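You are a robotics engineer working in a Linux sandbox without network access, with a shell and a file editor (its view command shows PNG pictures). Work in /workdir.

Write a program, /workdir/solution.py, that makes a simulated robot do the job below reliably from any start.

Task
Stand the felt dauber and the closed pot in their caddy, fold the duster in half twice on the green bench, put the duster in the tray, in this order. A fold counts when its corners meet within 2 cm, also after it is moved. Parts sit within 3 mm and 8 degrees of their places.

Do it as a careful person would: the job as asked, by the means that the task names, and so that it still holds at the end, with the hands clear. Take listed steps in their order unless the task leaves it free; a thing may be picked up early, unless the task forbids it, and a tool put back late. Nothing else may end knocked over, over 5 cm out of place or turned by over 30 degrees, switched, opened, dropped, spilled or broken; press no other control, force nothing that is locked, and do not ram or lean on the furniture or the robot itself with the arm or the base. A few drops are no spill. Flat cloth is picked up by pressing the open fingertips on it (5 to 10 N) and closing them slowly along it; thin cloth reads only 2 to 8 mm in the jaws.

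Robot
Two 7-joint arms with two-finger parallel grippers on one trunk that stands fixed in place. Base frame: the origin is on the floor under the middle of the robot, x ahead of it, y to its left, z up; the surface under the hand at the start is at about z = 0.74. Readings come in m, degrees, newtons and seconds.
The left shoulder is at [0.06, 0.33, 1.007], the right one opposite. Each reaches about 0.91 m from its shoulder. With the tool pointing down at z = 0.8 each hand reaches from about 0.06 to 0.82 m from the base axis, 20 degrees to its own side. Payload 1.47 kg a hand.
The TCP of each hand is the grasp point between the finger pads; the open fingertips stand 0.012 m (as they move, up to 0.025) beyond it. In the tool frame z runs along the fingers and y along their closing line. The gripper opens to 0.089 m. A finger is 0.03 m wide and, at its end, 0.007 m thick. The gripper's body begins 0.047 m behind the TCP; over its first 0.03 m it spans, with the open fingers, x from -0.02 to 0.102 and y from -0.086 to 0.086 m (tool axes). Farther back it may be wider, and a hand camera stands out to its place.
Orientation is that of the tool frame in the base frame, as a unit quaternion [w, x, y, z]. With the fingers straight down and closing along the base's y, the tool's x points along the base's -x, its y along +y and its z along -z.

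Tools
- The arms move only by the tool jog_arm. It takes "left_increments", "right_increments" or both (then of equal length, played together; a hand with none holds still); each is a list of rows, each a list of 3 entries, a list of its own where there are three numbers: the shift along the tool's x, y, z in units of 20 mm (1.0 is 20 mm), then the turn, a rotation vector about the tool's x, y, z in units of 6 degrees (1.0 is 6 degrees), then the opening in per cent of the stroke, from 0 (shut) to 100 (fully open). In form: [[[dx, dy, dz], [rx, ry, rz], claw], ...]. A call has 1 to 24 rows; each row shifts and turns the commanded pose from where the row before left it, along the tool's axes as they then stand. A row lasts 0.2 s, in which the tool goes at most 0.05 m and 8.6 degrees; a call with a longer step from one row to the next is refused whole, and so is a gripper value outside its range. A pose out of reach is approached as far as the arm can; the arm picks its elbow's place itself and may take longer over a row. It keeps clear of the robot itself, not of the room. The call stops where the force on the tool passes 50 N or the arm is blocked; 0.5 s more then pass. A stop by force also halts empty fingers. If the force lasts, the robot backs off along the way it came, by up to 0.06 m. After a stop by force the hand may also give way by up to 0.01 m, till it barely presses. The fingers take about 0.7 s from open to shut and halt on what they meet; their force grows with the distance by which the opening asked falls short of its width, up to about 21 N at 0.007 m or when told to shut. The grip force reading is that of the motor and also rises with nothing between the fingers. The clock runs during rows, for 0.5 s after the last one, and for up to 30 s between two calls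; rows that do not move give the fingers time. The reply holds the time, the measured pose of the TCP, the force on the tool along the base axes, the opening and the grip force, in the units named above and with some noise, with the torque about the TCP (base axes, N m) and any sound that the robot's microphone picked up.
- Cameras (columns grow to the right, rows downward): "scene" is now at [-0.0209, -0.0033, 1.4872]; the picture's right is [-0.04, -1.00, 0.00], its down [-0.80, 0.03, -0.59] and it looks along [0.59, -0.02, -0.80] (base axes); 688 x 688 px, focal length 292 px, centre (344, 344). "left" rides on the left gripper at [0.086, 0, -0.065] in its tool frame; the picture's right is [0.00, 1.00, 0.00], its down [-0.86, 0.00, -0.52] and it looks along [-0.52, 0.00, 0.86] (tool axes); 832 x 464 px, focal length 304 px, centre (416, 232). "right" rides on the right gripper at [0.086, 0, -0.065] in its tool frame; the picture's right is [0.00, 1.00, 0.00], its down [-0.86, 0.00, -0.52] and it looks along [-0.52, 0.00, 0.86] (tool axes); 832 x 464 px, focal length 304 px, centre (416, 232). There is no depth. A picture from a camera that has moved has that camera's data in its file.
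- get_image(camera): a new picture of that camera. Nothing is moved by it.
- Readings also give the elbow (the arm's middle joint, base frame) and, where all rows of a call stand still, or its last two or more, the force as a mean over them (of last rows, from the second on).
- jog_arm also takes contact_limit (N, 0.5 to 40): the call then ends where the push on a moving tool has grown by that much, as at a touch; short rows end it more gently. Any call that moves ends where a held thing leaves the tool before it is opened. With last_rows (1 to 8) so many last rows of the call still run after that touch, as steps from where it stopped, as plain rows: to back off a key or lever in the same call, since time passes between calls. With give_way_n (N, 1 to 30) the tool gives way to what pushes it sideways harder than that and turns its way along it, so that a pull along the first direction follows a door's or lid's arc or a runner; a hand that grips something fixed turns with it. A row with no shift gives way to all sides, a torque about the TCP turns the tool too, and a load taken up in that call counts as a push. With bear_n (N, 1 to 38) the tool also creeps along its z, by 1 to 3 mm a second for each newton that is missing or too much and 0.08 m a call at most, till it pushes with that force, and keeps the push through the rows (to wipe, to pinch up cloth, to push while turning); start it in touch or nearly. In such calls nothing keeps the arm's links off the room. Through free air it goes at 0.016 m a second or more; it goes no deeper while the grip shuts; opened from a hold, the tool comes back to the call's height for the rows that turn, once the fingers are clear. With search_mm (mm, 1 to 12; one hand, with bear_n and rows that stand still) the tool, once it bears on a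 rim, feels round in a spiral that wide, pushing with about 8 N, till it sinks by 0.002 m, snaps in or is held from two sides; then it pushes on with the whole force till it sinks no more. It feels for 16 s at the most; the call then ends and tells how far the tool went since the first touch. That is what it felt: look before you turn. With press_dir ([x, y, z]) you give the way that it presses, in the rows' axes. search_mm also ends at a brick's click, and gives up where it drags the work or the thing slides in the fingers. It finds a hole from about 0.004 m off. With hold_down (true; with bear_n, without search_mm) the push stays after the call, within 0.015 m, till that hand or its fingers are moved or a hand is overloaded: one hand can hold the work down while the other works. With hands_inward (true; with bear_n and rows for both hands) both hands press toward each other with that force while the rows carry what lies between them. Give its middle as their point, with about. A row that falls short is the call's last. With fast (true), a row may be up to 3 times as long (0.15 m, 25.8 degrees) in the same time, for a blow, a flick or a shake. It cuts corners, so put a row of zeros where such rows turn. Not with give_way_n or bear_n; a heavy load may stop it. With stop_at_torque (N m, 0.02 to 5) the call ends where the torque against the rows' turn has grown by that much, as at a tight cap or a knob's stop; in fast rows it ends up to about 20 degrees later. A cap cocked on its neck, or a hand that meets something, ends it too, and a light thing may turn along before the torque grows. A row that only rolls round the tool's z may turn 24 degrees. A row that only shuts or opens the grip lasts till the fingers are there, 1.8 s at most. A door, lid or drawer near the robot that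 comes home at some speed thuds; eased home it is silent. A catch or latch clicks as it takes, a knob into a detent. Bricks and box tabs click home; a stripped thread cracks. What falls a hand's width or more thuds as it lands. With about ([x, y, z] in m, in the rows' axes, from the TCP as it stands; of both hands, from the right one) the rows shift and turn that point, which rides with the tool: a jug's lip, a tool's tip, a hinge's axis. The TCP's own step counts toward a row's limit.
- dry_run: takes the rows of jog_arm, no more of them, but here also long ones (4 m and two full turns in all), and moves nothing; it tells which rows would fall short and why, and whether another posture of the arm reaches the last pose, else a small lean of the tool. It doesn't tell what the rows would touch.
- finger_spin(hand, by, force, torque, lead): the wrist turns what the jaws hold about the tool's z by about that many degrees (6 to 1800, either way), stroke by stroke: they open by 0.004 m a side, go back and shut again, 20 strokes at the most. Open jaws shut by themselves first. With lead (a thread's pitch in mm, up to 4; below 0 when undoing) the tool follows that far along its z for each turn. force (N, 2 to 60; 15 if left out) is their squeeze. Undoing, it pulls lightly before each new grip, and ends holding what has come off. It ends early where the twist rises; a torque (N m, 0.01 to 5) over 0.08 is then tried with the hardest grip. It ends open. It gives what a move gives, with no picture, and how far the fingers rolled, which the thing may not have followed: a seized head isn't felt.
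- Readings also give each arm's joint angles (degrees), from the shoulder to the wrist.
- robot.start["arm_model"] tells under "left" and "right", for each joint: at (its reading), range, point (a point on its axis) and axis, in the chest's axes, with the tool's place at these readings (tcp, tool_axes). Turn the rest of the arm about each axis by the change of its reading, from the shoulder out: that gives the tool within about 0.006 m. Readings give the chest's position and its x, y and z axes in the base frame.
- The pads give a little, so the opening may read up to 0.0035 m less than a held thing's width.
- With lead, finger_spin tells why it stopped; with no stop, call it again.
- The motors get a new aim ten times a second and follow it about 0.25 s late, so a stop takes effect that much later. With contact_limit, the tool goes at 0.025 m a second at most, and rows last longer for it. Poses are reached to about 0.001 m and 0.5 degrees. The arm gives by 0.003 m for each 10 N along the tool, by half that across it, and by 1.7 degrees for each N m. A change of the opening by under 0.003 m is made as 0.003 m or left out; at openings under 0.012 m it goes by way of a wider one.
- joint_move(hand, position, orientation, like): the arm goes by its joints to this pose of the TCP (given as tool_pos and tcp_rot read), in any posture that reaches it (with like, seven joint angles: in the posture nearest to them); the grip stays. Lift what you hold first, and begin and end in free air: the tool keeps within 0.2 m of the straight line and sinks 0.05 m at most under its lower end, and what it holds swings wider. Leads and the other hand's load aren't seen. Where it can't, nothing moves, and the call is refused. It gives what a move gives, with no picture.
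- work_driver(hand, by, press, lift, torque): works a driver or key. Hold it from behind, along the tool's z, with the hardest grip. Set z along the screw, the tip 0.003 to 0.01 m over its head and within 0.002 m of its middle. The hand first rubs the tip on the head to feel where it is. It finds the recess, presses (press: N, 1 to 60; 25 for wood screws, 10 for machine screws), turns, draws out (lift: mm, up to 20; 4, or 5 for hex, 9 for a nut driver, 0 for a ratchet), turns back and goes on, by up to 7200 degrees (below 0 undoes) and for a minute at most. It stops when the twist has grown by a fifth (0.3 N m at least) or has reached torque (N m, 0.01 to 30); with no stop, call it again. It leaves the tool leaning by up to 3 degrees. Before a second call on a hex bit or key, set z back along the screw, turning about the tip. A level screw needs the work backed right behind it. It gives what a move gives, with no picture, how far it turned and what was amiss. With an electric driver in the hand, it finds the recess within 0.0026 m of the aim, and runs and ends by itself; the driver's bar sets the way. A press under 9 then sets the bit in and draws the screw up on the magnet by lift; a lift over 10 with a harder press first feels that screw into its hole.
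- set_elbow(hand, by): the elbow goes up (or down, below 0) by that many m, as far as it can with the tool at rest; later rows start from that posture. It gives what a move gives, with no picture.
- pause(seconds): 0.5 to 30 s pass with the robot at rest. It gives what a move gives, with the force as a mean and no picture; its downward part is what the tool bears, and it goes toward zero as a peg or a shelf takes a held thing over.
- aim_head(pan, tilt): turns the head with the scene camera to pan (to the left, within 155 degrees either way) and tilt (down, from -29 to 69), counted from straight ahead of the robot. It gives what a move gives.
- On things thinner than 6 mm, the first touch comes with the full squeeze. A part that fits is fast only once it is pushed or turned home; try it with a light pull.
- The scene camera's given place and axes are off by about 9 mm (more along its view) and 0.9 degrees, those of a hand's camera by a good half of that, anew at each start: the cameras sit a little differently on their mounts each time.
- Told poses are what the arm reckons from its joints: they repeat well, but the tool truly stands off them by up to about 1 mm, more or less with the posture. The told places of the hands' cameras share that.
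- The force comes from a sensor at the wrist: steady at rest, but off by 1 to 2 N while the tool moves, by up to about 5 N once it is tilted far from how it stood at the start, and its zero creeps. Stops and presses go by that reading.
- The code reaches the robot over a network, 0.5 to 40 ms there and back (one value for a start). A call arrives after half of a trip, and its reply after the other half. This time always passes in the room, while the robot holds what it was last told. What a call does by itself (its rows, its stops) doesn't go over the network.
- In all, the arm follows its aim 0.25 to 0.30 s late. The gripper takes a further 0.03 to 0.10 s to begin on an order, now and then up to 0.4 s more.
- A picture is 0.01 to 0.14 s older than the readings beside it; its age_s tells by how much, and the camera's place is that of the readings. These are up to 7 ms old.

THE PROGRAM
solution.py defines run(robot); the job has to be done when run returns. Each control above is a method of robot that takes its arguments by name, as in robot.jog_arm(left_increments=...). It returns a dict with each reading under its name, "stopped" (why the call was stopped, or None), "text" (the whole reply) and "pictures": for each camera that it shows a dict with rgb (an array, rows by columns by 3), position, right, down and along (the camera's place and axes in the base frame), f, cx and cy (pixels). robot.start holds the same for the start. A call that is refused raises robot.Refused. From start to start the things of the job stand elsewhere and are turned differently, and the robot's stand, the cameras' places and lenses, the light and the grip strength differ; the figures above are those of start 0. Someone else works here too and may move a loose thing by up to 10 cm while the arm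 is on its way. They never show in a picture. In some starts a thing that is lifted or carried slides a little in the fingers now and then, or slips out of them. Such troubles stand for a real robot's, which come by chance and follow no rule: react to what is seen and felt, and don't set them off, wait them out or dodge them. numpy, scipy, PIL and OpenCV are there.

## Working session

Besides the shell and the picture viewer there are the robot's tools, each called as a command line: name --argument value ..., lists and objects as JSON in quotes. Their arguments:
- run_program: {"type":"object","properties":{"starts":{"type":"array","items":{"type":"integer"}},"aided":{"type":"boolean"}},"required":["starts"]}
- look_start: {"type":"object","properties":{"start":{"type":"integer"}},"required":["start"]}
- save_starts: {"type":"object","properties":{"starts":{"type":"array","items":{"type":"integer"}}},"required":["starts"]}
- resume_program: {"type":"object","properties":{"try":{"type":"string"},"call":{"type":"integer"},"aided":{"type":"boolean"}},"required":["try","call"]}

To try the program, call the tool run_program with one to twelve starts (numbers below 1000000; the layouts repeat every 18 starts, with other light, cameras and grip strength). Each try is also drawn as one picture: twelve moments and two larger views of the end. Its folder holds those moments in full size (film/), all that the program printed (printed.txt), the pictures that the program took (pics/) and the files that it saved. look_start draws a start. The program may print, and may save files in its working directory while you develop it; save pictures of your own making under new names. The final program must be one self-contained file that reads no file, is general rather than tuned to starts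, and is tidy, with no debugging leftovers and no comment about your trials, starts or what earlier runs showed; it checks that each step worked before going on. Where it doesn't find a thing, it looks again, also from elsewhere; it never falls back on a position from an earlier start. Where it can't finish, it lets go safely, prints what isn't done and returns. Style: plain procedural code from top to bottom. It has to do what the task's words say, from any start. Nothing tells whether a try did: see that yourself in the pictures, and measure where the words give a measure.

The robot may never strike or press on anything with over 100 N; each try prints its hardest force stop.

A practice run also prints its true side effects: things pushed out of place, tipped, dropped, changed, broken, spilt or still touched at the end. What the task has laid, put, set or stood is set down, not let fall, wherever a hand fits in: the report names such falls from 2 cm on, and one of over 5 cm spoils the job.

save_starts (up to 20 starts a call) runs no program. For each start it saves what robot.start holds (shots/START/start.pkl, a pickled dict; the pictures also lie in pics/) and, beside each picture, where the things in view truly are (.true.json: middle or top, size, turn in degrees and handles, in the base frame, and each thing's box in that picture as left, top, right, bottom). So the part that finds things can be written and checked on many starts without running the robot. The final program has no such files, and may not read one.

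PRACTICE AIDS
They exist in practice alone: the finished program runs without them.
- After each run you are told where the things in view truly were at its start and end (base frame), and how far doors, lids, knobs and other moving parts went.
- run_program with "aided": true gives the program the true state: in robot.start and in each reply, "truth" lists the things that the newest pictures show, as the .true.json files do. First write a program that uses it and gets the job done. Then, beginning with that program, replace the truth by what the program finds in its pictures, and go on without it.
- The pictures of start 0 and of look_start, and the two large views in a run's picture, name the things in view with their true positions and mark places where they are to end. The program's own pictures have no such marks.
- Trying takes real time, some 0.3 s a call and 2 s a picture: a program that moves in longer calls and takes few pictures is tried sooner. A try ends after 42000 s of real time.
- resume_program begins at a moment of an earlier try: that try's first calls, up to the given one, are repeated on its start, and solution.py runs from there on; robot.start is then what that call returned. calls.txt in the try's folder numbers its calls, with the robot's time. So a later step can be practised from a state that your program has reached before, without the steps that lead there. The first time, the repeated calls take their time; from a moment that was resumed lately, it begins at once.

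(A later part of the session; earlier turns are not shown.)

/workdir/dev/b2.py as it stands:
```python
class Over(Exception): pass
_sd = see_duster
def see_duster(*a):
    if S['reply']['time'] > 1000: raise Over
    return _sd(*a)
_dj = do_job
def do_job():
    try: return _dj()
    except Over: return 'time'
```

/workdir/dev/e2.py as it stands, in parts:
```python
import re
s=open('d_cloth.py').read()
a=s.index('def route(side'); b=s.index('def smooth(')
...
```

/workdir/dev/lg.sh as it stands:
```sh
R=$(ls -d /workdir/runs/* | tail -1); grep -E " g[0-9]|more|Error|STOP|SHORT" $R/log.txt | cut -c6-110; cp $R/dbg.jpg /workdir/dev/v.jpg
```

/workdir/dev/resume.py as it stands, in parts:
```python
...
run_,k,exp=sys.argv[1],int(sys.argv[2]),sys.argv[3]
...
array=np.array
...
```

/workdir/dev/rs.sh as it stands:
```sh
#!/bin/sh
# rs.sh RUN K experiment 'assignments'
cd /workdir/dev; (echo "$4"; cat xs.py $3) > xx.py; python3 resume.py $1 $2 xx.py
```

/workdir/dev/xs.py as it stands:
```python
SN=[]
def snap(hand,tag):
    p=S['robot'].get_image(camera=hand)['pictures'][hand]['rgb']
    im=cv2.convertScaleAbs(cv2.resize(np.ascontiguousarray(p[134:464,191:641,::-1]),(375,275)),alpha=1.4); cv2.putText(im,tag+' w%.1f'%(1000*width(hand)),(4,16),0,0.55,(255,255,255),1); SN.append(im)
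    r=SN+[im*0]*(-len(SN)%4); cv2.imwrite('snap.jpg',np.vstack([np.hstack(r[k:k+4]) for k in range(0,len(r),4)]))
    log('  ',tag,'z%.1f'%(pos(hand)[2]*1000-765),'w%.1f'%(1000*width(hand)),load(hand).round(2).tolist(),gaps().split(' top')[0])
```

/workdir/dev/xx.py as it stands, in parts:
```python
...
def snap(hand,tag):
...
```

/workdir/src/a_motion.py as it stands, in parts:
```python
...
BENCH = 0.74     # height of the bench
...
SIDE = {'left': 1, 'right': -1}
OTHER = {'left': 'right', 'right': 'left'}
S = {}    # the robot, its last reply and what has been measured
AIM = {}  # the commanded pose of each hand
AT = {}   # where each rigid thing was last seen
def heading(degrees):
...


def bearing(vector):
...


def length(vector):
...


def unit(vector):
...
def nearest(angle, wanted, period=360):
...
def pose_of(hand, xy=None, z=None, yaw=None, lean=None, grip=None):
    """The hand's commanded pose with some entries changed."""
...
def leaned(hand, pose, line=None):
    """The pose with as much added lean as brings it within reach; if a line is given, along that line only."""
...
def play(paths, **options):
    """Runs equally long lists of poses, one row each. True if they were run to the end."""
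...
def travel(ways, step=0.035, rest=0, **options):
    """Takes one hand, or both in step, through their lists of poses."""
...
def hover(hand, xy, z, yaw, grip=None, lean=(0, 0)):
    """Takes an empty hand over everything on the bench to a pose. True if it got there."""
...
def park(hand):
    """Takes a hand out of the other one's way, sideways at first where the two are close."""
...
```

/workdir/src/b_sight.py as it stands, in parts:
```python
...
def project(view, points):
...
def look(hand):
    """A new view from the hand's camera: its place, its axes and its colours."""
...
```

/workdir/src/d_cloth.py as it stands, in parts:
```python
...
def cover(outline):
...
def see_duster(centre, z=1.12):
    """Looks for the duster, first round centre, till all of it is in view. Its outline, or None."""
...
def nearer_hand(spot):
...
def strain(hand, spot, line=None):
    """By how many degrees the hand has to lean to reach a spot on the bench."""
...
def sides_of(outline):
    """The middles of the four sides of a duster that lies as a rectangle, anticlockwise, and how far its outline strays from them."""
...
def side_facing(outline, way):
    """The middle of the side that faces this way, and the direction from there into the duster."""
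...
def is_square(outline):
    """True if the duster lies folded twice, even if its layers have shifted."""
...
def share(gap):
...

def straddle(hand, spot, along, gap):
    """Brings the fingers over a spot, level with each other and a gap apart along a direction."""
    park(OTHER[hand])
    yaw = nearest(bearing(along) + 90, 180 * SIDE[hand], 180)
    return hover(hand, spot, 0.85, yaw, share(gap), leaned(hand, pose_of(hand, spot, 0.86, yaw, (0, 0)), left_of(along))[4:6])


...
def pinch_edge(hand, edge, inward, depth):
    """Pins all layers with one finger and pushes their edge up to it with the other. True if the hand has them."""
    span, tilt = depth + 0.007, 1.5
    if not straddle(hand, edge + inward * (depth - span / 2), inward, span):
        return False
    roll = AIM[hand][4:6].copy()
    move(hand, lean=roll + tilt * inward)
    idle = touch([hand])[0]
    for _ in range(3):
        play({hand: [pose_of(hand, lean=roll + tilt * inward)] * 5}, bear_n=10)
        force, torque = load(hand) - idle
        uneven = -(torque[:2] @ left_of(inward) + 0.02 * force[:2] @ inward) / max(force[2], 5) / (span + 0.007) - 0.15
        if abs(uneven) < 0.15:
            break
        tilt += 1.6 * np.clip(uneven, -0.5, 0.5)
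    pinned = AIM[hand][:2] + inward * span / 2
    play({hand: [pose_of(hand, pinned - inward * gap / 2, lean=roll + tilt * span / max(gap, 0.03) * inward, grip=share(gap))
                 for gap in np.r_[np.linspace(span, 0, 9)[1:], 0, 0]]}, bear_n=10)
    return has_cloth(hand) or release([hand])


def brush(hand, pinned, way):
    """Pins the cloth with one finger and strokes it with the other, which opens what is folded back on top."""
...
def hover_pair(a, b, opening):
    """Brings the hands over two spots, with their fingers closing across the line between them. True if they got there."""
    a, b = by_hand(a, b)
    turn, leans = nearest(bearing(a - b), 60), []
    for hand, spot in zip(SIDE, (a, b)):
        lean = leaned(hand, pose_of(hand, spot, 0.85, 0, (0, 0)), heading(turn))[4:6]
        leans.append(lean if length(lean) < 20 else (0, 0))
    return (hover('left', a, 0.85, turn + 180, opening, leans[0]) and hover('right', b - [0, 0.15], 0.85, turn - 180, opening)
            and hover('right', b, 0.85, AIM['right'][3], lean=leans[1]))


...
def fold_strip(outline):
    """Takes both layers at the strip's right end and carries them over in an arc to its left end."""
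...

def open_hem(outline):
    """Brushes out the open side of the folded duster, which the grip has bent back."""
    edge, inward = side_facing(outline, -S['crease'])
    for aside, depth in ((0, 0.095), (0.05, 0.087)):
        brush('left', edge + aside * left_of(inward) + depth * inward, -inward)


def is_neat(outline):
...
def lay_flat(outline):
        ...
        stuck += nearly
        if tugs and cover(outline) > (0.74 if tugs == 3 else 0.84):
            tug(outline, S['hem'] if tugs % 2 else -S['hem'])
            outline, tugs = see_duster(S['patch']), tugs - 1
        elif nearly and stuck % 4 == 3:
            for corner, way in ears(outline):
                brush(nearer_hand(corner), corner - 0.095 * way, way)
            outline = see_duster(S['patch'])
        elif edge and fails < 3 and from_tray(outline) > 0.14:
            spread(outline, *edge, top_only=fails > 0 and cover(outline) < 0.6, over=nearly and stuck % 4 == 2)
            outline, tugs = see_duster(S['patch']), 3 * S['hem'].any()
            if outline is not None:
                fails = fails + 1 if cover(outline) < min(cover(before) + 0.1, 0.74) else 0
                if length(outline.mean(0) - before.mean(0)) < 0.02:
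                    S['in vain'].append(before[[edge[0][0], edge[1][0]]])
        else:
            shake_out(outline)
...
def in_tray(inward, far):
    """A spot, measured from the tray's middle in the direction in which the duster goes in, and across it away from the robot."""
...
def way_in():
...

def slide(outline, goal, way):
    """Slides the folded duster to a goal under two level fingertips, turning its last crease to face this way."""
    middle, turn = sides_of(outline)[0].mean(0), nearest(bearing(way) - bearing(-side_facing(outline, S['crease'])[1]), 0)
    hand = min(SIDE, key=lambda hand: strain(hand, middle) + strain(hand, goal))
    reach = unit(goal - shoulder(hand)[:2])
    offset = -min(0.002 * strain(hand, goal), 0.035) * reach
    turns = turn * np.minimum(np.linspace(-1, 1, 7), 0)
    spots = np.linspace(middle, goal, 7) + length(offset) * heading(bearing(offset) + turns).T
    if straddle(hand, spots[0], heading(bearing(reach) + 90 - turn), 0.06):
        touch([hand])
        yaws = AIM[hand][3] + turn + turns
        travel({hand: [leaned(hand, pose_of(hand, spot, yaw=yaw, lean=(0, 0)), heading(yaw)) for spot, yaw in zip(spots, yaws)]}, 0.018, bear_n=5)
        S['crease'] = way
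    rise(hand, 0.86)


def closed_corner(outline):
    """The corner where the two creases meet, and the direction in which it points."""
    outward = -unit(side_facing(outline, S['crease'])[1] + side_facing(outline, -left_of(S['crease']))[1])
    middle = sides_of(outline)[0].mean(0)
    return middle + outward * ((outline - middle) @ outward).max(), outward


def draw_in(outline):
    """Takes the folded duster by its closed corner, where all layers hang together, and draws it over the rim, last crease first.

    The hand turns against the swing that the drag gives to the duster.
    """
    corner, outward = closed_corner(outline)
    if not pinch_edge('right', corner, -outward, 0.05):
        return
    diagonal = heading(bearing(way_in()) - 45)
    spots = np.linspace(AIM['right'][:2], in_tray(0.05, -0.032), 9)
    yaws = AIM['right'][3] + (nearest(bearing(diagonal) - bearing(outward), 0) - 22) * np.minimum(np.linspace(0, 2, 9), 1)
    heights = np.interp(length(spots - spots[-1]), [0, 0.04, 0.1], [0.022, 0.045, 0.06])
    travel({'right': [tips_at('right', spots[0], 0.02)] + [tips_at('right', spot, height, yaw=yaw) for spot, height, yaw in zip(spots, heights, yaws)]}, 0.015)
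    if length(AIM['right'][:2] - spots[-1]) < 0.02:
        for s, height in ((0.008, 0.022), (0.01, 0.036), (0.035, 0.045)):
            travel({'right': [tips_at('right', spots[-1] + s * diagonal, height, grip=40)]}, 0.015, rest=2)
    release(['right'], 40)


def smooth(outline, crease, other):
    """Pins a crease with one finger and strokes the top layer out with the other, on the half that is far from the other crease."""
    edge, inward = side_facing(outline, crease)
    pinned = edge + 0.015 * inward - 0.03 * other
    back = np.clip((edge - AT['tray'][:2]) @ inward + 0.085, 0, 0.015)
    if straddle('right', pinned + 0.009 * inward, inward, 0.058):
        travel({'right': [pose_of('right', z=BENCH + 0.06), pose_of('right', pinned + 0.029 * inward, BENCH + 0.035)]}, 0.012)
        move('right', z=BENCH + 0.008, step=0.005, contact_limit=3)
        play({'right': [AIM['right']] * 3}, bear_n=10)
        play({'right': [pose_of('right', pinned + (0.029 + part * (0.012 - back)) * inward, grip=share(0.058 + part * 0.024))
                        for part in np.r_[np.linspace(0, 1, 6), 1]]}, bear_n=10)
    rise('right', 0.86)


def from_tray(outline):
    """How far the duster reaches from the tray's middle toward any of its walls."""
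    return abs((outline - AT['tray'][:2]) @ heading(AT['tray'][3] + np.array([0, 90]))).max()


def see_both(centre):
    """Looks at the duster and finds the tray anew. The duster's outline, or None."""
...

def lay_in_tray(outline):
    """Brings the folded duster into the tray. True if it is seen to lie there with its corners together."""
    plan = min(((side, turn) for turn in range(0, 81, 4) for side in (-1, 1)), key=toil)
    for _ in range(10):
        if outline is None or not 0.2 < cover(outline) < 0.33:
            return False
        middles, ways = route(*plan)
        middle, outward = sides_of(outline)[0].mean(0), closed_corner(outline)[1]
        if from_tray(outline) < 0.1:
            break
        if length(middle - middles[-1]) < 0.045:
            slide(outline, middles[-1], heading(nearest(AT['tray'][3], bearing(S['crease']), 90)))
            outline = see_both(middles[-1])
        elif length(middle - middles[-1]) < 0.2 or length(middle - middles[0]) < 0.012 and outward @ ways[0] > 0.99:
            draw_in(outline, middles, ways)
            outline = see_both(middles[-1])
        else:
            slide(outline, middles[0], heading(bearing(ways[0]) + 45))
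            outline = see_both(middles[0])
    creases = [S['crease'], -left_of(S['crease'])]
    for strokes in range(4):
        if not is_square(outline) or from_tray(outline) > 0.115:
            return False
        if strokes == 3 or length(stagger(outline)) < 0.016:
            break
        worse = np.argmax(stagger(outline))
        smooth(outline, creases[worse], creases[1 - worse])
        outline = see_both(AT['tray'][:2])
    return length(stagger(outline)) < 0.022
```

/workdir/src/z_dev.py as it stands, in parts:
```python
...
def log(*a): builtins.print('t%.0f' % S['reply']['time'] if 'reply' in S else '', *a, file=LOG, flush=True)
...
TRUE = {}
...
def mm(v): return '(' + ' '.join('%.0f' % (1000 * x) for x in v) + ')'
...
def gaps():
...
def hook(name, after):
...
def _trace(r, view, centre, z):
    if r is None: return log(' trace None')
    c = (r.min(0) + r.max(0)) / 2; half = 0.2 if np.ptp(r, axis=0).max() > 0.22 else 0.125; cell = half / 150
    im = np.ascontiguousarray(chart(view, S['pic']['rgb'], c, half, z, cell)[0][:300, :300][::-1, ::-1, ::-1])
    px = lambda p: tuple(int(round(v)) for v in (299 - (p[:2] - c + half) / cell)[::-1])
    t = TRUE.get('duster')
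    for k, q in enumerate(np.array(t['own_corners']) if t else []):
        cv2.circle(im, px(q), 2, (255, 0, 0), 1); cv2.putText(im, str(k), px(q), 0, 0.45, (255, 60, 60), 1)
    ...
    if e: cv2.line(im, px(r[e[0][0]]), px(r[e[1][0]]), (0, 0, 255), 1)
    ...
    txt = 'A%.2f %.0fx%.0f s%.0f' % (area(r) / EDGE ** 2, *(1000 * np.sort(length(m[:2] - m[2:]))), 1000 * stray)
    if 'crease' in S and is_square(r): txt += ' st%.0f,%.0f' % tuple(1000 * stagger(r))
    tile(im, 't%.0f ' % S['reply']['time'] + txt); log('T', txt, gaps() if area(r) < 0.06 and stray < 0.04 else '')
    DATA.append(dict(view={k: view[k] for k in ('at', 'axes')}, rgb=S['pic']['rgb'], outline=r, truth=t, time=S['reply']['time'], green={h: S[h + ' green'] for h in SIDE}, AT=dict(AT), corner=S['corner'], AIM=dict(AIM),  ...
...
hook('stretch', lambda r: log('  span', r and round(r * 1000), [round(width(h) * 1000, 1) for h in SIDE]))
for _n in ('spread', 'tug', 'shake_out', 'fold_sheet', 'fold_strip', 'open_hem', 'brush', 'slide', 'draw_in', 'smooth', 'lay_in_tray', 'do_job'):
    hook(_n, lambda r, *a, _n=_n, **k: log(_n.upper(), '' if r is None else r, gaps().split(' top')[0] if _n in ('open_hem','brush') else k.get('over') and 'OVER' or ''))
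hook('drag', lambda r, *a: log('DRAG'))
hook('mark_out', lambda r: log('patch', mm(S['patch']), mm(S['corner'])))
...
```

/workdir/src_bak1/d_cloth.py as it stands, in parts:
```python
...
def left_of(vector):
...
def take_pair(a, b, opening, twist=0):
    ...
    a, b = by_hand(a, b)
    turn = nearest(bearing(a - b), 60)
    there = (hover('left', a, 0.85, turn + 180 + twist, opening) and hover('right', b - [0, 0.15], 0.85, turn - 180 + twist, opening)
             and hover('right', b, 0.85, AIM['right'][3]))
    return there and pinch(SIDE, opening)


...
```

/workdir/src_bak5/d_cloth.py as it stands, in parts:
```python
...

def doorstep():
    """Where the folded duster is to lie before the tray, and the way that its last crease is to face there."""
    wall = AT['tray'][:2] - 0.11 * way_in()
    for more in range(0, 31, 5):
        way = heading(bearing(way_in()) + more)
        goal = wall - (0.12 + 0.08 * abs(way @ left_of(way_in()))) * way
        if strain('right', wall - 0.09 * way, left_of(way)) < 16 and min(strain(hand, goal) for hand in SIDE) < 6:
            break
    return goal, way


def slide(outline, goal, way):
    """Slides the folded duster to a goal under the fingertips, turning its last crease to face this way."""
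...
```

View /workdir/dev/v.jpg

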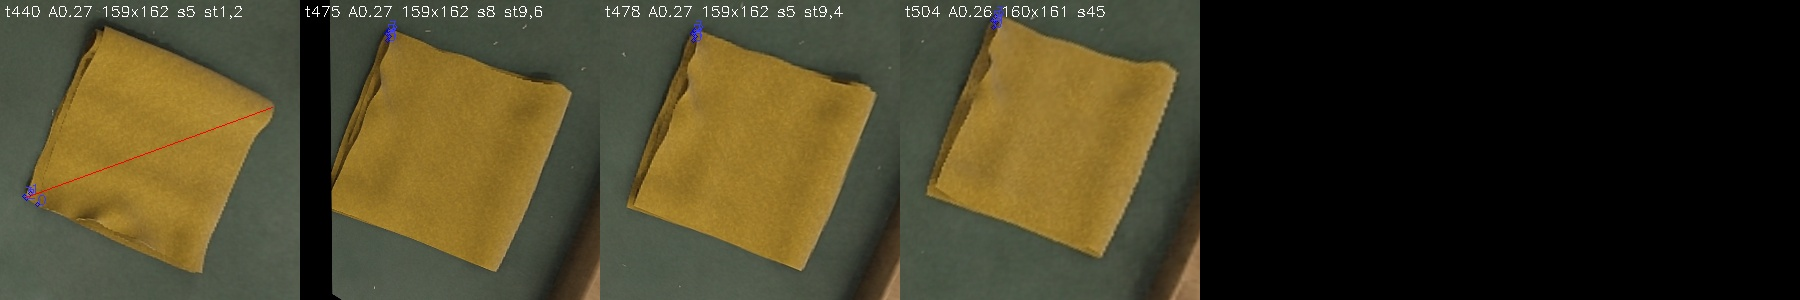

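```bash
cd /workdir/src; cat > ../dev/e3.py <<'E'
import re
s=open('d_cloth.py').read()
def R(a,b):
    global s
    assert s.count(a)==1,(s.count(a),a); s=s.replace(a,b)
def FN(name,new):
    global s
    m=re.search(r'^def %s\(.*?(?=^(def |# ---)|\Z)'%name,s,re.S|re.M); s=s[:m.start()]+(new.strip('\n')+'\n\n\n' if new else '')+s[m.end():]
FN('closed_corner','')
FN('stagger','''
def closed_corner(outline):
    """The corner where the two creases meet, and the direction in which it points."""
    outward = -unit(side_facing(outline, S['crease'])[1] + side_facing(outline, -left_of(S['crease']))[1])
    middle = sides_of(outline)[0].mean(0)
    return middle + outward * ((outline - middle) @ outward).max(), outward


def layer_edges(light):
    """Where a map shows fine lines that are dark toward its first rows, as the edges of layers are."""
    rows, columns = np.mgrid[-12:13, -12:13]
    strongest = 0
    for c, s in heading(np.arange(-75, 76, 10)).T:
        across, along = rows * c + columns * s, columns * c - rows * s
        fine, broad = (across * np.exp(-(across / blur) ** 2 / 2 - (along / 6) ** 2 / 2) / blur ** 3 for blur in (1.2, 4))
        strongest = np.maximum(strongest, cv2.filter2D(light, -1, (fine - broad) / (fine - broad)[across > 0].clip(0).sum()))
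    return (strongest > 0.03).astype(np.float32)


def stagger(outline):
    """Looks closely at the open corner of the folded duster. The way from the top layer's corner to the outermost one.

    The top layer ends as far out as a wedge can be pushed from the duster's middle without meeting an edge.
    """
    closed, inward = closed_corner(outline)
    corner = 2 * sides_of(outline)[0].mean(0) - closed
    hand = nearer_hand(corner)
    park(OTHER[hand])
    hover(hand, corner - 0.015 * inward, 0.83, nearest(bearing(inward), 180 * SIDE[hand]), 100, 10 * inward)
    view = look(hand)
    depth, aside = np.mgrid[-0.025:0.065:0.0005, -0.05:0.05:0.0005]
    spots = corner + depth[..., None] * inward + aside[..., None] * left_of(inward)
    pixels = project(view, np.dstack([spots, np.full(depth.shape, BENCH + (0.011 if from_tray(outline) < 0.15 else 0.006))]))
    edges = layer_edges(cv2.remap(view['colour'][..., 2].astype(np.float32), pixels.astype(np.float32), None, cv2.INTER_LINEAR))
    rows, columns = np.mgrid[0:61, -50:51]
    met = cv2.filter2D(edges, -1, (abs(columns) <= 0.65 * rows).astype(np.float32), anchor=(50, 0), borderType=cv2.BORDER_CONSTANT)
    regions = cv2.connectedComponents((met < 12).astype(np.uint8))[1]
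    top = spots[regions == regions[-1, 100]][0] - 0.003 * inward
    tips = outline[np.argmin(outline @ heading(bearing(inward) + np.array([-30, 0, 30])), 0)]
    return max(tips - top, key=length)


def from_tray(outline):
    """How far the duster reaches from the tray's middle toward any of its walls."""
    return abs((outline - AT['tray'][:2]) @ heading(AT['tray'][3] + np.array([0, 90]))).max()
'''.replace('def from_tray','def from_tray_'))
FN('from_tray',''); R('from_tray_','from_tray')
R("""    return hover(hand, spot, 0.85, yaw, share(gap), leaned(hand, pose_of(hand, spot, 0.86, yaw, (0, 0)), left_of(along))[4:6])""",
"""    return hover(hand, spot, 0.85, yaw, share(gap), level_lean(hand, spot, along))""")
R('''def straddle(''','''def level_lean(hand, spot, along):
    """The lean that reaches a spot and keeps fingers level that are apart along a direction; none, if that takes too much."""
    lean = leaned(hand, pose_of(hand, spot, 0.86, 0, (0, 0)), left_of(along))[4:6]
    return lean if length(lean) < 22 else np.zeros(2)


def straddle(''')
R("""    turn, leans = nearest(bearing(a - b), 60), []
    for hand, spot in zip(SIDE, (a, b)):
        lean = leaned(hand, pose_of(hand, spot, 0.85, 0, (0, 0)), heading(turn))[4:6]
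        leans.append(lean if length(lean) < 20 else (0, 0))
""","""    turn = nearest(bearing(a - b), 60)
    leans = [level_lean(hand, spot, heading(turn + 90)) for hand, spot in zip(SIDE, (a, b))]
""")
R("    roll = AIM[hand][4:6].copy()\n","    roll = AIM[hand][4:6] - (AIM[hand][4:6] @ inward) * inward\n")
FN('open_hem','''
def comb(outline, crease, depths):
    """Brushes the top layer away from a crease, along the open side beside it, from these depths behind the open side opposite."""
    edge, inward = side_facing(outline, -crease)
    sideways = unit(left_of(inward) * (left_of(inward) @ -closed_corner(outline)[1]))
    hand = nearer_hand(edge)
    for aside, depth in depths:
        brush(hand, edge + aside * sideways + depth * inward, -inward)
''')
FN('is_neat','''
def neaten(outline, enough):
    """Combs the folded duster till its corners lie together. Its outline, or None if they don't."""
    for tries_left in (3, 2, 1, 0):
        if not is_square(outline):
            break
        gap = stagger(outline)
        if length(gap) < (enough if tries_left > 1 else 0.017):
            return outline
        if not tries_left or length(gap) > 0.06:
            break
        comb(outline, min(S['crease'], -left_of(S['crease']), key=lambda crease: crease @ gap), ((0.04, 0.145), (0.05, 0.087)))
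        outline = see_both(outline.mean(0))
    return None
''')
R("""                    open_hem(outline)
                    outline = see_duster(outline.mean(0), 0.97)
                    if is_neat(outline):
                        return outline
""","""                    comb(outline, S['crease'], ((0, 0.095), (0.05, 0.087)))
                    outline = see_duster(outline.mean(0), 0.97)
                    if neaten(outline) ...
""".replace("if neaten(outline) ...\n","outline, neat = neaten(outline)\n                    if neat:\n                        return outline\n"))
FN('neaten','''
def neaten(outline):
    """Combs the folded duster till its corners lie together. Its outline, and whether they do."""
    for enough in (0.013, 0.015, 0.0165, 0.0165):
        gap = stagger(outline) if is_square(outline) else np.ones(2)
        if not enough < length(gap) < 0.06:
            break
        comb(outline, min(S['crease'], -left_of(S['crease']), key=lambda crease: crease @ gap), ((0.04, 0.145), (0.05, 0.087)))
        outline = see_duster(outline.mean(0), 0.97)
    return outline, length(gap) <= enough
''')
FN('smooth','')
R('''def slide(''','''def doorstep():
    """Where the folded duster is to lie before the tray, and the way that its last crease is to face there: as square as is in reach."""
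    for slant in range(0, 46, 3):
        way = heading(bearing(way_in()) + slant)
        middle = in_tray(-0.11, 0.012) - (0.105 + 0.0014 * slant) * way
        diagonal = heading(bearing(way) - 45)
        if strain('right', middle + 0.085 * diagonal) < 2 or strain('right', middle + 0.085 * diagonal, left_of(diagonal)) < 16:
            break
    return middle, way


def slide(''')
R("""    spots = np.linspace(AIM['right'][:2], in_tray(0.05, -0.032), 9)
    yaws = AIM['right'][3] + (nearest(bearing(diagonal) - bearing(outward), 0) - 22) * np.minimum(np.linspace(0, 2, 9), 1)
""","""    slant = nearest(bearing(outward) - bearing(diagonal), 0)
    spots = np.linspace(AIM['right'][:2], in_tray(0.05 + 0.0005 * slant, -0.032 + 0.001 * slant), 9)
    yaws = AIM['right'][3] - (slant + 22) * np.minimum(np.linspace(0, 2, 9), 1)
""")
FN('lay_in_tray','''
def lay_in_tray(outline):
    """Brings the folded duster into the tray. True if it is seen to lie there with its corners together."""
    for _ in range(10):
        if outline is None or not 0.2 < cover(outline) < 0.33:
            return False
        middle, (goal, way) = sides_of(outline)[0].mean(0), doorstep()
        if from_tray(outline) < 0.098:
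            outline, neat = neaten(outline)
            return neat and from_tray(outline) < 0.104
        if length(middle - AT['tray'][:2]) < 0.05:
            slide(outline, AT['tray'][:2], way_in())
            goal = AT['tray'][:2]
        elif length(middle - AT['tray'][:2]) < 0.18 or length(middle - goal) < 0.012 and side_facing(outline, way)[1] @ way < -0.993:
            draw_in(outline)
            goal = AT['tray'][:2]
        else:
            slide(outline, goal, way)
        outline = see_both(goal)
    return False
''')
open('d_cloth.py','w').write(s.rstrip('\n')+'\n')
z=open('z_dev.py').read()
z=z.replace("    if 'crease' in S and is_square(r): txt += ' st%.0f,%.0f' % tuple(1000 * stagger(r))\n","").replace("'open_hem', 'brush', 'slide', 'draw_in', 'smooth',","'comb', 'slide', 'draw_in',").replace("('open_hem','brush')","('comb',)")
z=z.replace("hook('drag', lambda r, *a: log('DRAG'))","""CL = []
def _stag(r, o):
    log('STAG %.0f' % (1000 * length(r)), mm([-r @ -left_of(S['crease']), -r @ S['crease']]), gaps().split(' top')[0])
    hand = 'left' if AIM['left'][2] < AIM['right'][2] else 'right'
    CL.append(dict(hand=hand, view=S['lastview'], rgb=S['pic']['rgb'], outline=o, truth=TRUE.get('duster'), crease=S['crease'], green={h: S[h + ' green'] for h in SIDE}, AT=dict(AT), old=r, time=S['reply']['time']))
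    pickle.dump(CL, open('close.pkl', 'wb'))
hook('stagger', _stag)
hook('look', lambda r, h: S.update(lastview={k: r[k] for k in ('at', 'axes')}))""")
open('z_dev.py','w').write(z)
E
python3 ../dev/e3.py && cd ../dev && cat b2.py && cat > x47.py <<'E'
def experiment():
    o=see_both(S['patch']+[0.1,0]); log('more',doorstep()[0],bearing(doorstep()[1])-bearing(way_in()))
    lay_in_tray(o)
E
sed -i 's/" g\[0-9\]|more/"STAG|^t[0-9]* [A-Z_]{4,}| g[0-9]|more/' lg.sh; sh rs.sh 118_start126 8 x47.py ""
```

```text
_sd = see_duster
def see_duster(*a):
    if S['reply']['time'] > 1000: raise Over
    return _sd(*a)
_dj = do_job
def do_job():
    try: return _dj()
    except Over: return 'time'
['242 438.1 s get_image\n']
```

resume_program --try "118_start126" --call 242 --aided true

```text
start 126: the program ran to its end; ended at 579 s after 79 calls; force stops 0; side effects: none; picture: runs/127_start126/film.png
truly, at the start (base frame, m): caddy middle [0.496, -0.263, 0.748], turned -86.0 degrees; turned pot middle [0.501, -0.103, 0.759], turned -87.0 degrees; turned lid middle [0.41, -0.083, 0.756], turned -51.0 degrees; felt dauber middle [0.403, -0.231, 0.767], turned -127.0 degrees; duster middle [0.547, 0.089, 0.759], its own corners [[0.579, 0.126, 0.743], [0.646, 0.093, 0.761], [0.447, 0.03, 0.741], [0.511, 0.157, 0.744]], 25% lying open; green bench top [0.69, -0.37, 0.74], turned 180.0 degrees; tray top [0.69, -0.236, 0.745], turned -115.0 degrees; maple pillar middle [0.462, -0.423, 0.822], turned -90.0 degrees; maple pillar middle [0.462, -0.471, 0.822], turned -90.0 degrees; red candle middle [0.408, -0.423, 0.78], turned -90.0 degrees; red candle middle [0.408, -0.471, 0.78], turned -90.0 degrees; maple pillar middle [0.462, -0.519, 0.822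], turned -90.0 degrees; red candle middle [0.408, -0.519, 0.78], turned -90.0 degrees; pillar rack middle [0.435, -0.495, 0.752], turned -90.0 degrees; maple pillar middle [0.462, -0.567, 0.822], turned -90.0 degrees
truly, at the end (base frame, m): caddy middle [0.497, -0.263, 0.748], turned -87.0 degrees; turned pot middle [0.495, -0.234, 0.763], turned -87.0 degrees; turned lid middle [0.496, -0.234, 0.79], turned -52.0 degrees; felt dauber middle [0.5, -0.306, 0.771], turned -126.0 degrees; duster middle [0.693, -0.238, 0.748], its own corners [[0.782, -0.205, 0.751], [0.793, -0.203, 0.746], [0.793, -0.204, 0.749], [0.791, -0.206, 0.75]], 26% lying open; green bench top [0.69, -0.37, 0.74], turned 180.0 degrees; tray top [0.69, -0.236, 0.745], turned -115.0 degrees; tray middle [0.69, -0.236, 0.755], turned -115.0 degrees; postal carton back bottom flap middle [0.441, 0.6, 0.751], turned to 0.0 degrees (shut 90.0, open 0.0); postal carton back wall middle [0.53, 0.6, 0.751], turned to 178.0 degrees (shut 90.0, open 0.0); vane wheel middle [0.628, -0.48, 0.763], turned -90.0 degrees; red tape gun middle [0.554, 0.4, 0.769], turned 0.0 degrees; postal carton back top flap middle [0.619, 0.6, 0.751], turned to 0.0 degrees (shut 90.0, open 0.0); postal carton front bottom flap middle [0.441, 0.75, 0.742], turned to 0.0 degrees (shut 90.0, open 0.0); postal carton left bottom flap middle [0.445, 0.78, 0.748], turned to 0.0 degrees (shut 90.0, open 0.0); postal carton left wall middle [0.53, 0.78, 0.748], turned to 2.0 degrees (shut 90.0, open 0.0)
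truly, parts that move: postal carton back bottom flap turns from 90 (shut) to 0 (open) degrees: 0 at the start, 0 to 0 on the way, 0 at the end; postal carton back wall turns from 90 (shut) to 0 (open) degrees: 178 at the start, 178 to 178 on the way, 178 at the end; postal carton back top flap turns from 90 (shut) to 0 (open) degrees: 0 at the start, 0 to 0 on the way, 0 at the end; postal carton front bottom flap turns from 90 (shut) to 0 (open) degrees: 0 at the start, 0 to 0 on the way, 0 at the end; postal carton left bottom flap turns from 90 (shut) to 0 (open) degrees: 0 at the start, 0 to 0 on the way, 0 at the end; postal carton left wall turns from 90 (shut) to 0 (open) degrees: 2 at the start, 2 to 2 on the way, 2 at the end; postal carton left top flap turns from 90 (shut) to 0 (open) degrees: 0 at the start, 0 to 0 on the way, 0 at the end
```

```bash
sh /workdir/dev/lg.sh
```

```text
more [ 0.79098752 -0.0474322 ] 0.0
SLIDE  
  SHORT [' far as the arm can: row 8 (row 8: the arm is stretched; short by 0.003 m and 0.0 degrees)'] {'
DRAW_IN  
SLIDE  
STAG 18 (5 17) gap 16
COMB  gap 12
STAG 13 (12 3) gap 12
LAY_IN_TRAY True 
```

View /workdir/dev/v.jpg

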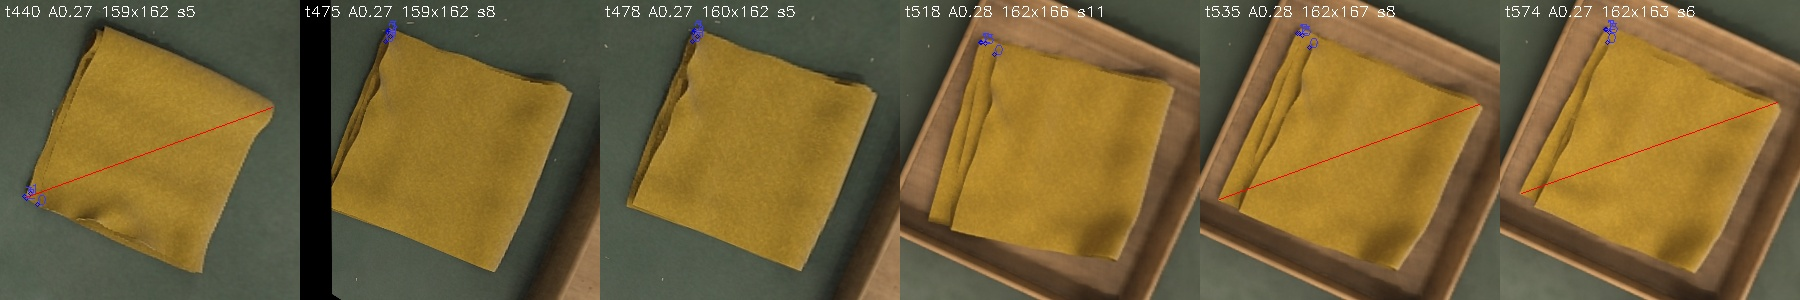

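```bash
cd /workdir/dev; cat > x48.py <<'E'
_pe=pinch_edge
def pinch_edge(hand,edge,inward,depth):
    r=_pe(hand,edge,inward,depth); snap(hand,'grip')
    if MODE==1:
        p=AIM[hand].copy()
        play({hand:[pose_of(hand,p[:2]-0.008*inward,grip=share(0.024))]*3},bear_n=10); snap(hand,'open')
        play({hand:[pose_of(hand,p[:2],grip=0)]*5},bear_n=4); snap(hand,'shut')
    for h in (0.01,0.025): travel({hand:[pose_of(hand,z=0.765+h)]},0.01,rest=2); snap(hand,'up')
    return r
def experiment():
    o=see_duster(S['patch']); fold_strip(o); o=see_duster(S['patch']+[-0.06,0.08],0.97); log(' g0',gaps())
E
sh rs.sh 118_start127 5 x48.py "MODE=0"
```

```text
['192 351.8 s get_image\n']
```

resume_program --try "118_start127" --call 192 --aided true

```text
start 127: the program ran to its end; ended at 384 s after 23 calls; force stops 0; side effects: none; picture: runs/128_start127/film.png
truly, at the start (base frame, m): caddy middle [0.397, -0.249, 0.748], turned -96.0 degrees; turned pot middle [0.304, -0.087, 0.759], turned -106.0 degrees; turned lid middle [0.295, -0.236, 0.756], turned -151.0 degrees; felt dauber middle [0.398, -0.358, 0.767], turned 32.0 degrees; duster middle [0.403, 0.031, 0.756], its own corners [[0.436, 0.053, 0.741], [0.491, -0.007, 0.764], [0.294, -0.011, 0.741], [0.383, 0.107, 0.741]], 26% lying open; green bench top [0.59, -0.37, 0.74], turned -180.0 degrees; tray top [0.581, -0.246, 0.745], turned -82.0 degrees; maple pillar middle [0.362, -0.423, 0.822], turned -90.0 degrees; maple pillar middle [0.362, -0.471, 0.822], turned -90.0 degrees; maple pillar middle [0.362, -0.519, 0.822], turned -90.0 degrees; vane wheel middle [0.528, -0.48, 0.763], turned -90.0 degrees; red candle middle [0.308, -0.423, 0.78], turned -90.0 degrees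; maple pillar middle [0.362, -0.567, 0.822], turned -90.0 degrees; red candle middle [0.308, -0.471, 0.78], turned -90.0 degrees; tray middle [0.581, -0.246, 0.755], turned -82.0 degrees; pillar rack middle [0.335, -0.495, 0.752], turned -90.0 degrees
truly, at the end (base frame, m): caddy middle [0.398, -0.249, 0.748], turned -96.0 degrees; turned pot middle [0.401, -0.221, 0.763], turned -111.0 degrees; turned lid middle [0.402, -0.22, 0.79], turned -148.0 degrees; felt dauber middle [0.394, -0.291, 0.771], turned 32.0 degrees; duster middle [0.411, 0.109, 0.747], its own corners [[0.503, 0.004, 0.741], [0.475, 0.212, 0.741], [0.475, 0.211, 0.742], [0.466, 0.204, 0.747]], 33% lying open; green bench top [0.59, -0.37, 0.74], turned -180.0 degrees; tray top [0.581, -0.246, 0.745], turned -82.0 degrees; maple pillar middle [0.362, -0.567, 0.822], turned -90.0 degrees; maple pillar middle [0.362, -0.519, 0.822], turned -90.0 degrees; maple pillar middle [0.362, -0.471, 0.822], turned -90.0 degrees; maple pillar middle [0.362, -0.423, 0.822], turned -90.0 degrees; red candle middle [0.308, -0.567, 0.78], turned -90.0 degrees; red candle middle [0.308, -0.519, 0.78], turned -90.0 degrees; red tape gun middle [0.454, 0.4, 0.769], turned 0.0 degrees; turned tree middle [0.308, -0.646, 0.783], turned -90.0 degrees; red candle middle [0.308, -0.471, 0.78], turned -90.0 degrees
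truly, parts that move: postal carton back wall turns from 90 (shut) to 0 (open) degrees: 178 at the start, 178 to 178 on the way, 178 at the end; postal carton back bottom flap turns from 90 (shut) to 0 (open) degrees: 0 at the start, 0 to 0 on the way, 0 at the end; postal carton back top flap turns from 90 (shut) to 0 (open) degrees: 0 at the start, 0 to 0 on the way, 0 at the end; postal carton front bottom flap turns from 90 (shut) to 0 (open) degrees: 0 at the start, 0 to 0 on the way, 0 at the end; postal carton left wall turns from 90 (shut) to 0 (open) degrees: 2 at the start, 2 to 2 on the way, 2 at the end
```

```bash
cd /workdir/dev; sh lg.sh; cp $(ls -d ../runs/* | tail -1)/snap.jpg v.jpg
```

```text
FOLD_STRIP  
 g0 gap 1,12 top 37 (503 4 1)(475 212 1)(475 211 2)(466 204 7)
```

View /workdir/dev/v.jpg

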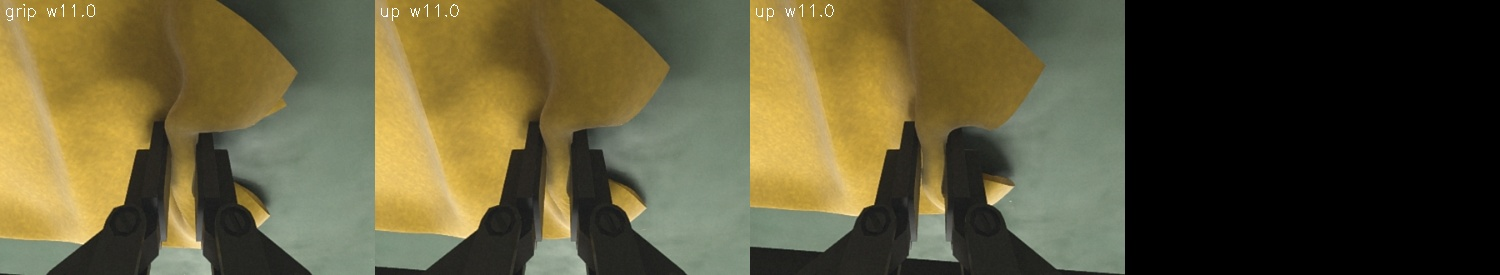

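```bash
cd /workdir; wc -l src/*.py; cat dev/rs.sh; cat dev/x48.py; cat dev/lg.sh
```

```text
  213 src/a_motion.py
  226 src/b_sight.py
  136 src/c_parts.py
  595 src/d_cloth.py
   54 src/e_main.py
  104 src/z_dev.py
 1328 total
#!/bin/sh
# rs.sh RUN K experiment 'assignments'
cd /workdir/dev; (echo "$4"; cat xs.py $3) > xx.py; python3 resume.py $1 $2 xx.py
_pe=pinch_edge
def pinch_edge(hand,edge,inward,depth):
    r=_pe(hand,edge,inward,depth); snap(hand,'grip')
    if MODE==1:
        p=AIM[hand].copy()
        play({hand:[pose_of(hand,p[:2]-0.008*inward,grip=share(0.024))]*3},bear_n=10); snap(hand,'open')
        play({hand:[pose_of(hand,p[:2],grip=0)]*5},bear_n=4); snap(hand,'shut')
    for h in (0.01,0.025): travel({hand:[pose_of(hand,z=0.765+h)]},0.01,rest=2); snap(hand,'up')
    return r
def experiment():
    o=see_duster(S['patch']); fold_strip(o); o=see_duster(S['patch']+[-0.06,0.08],0.97); log(' g0',gaps())
R=$(ls -d /workdir/runs/* | tail -1); grep -E "STAG|^t[0-9]* [A-Z_]{4,}| g[0-9]|more|Error|STOP|SHORT" $R/log.txt | cut -c6-110; cp $R/dbg.jpg /workdir/dev/v.jpg
```

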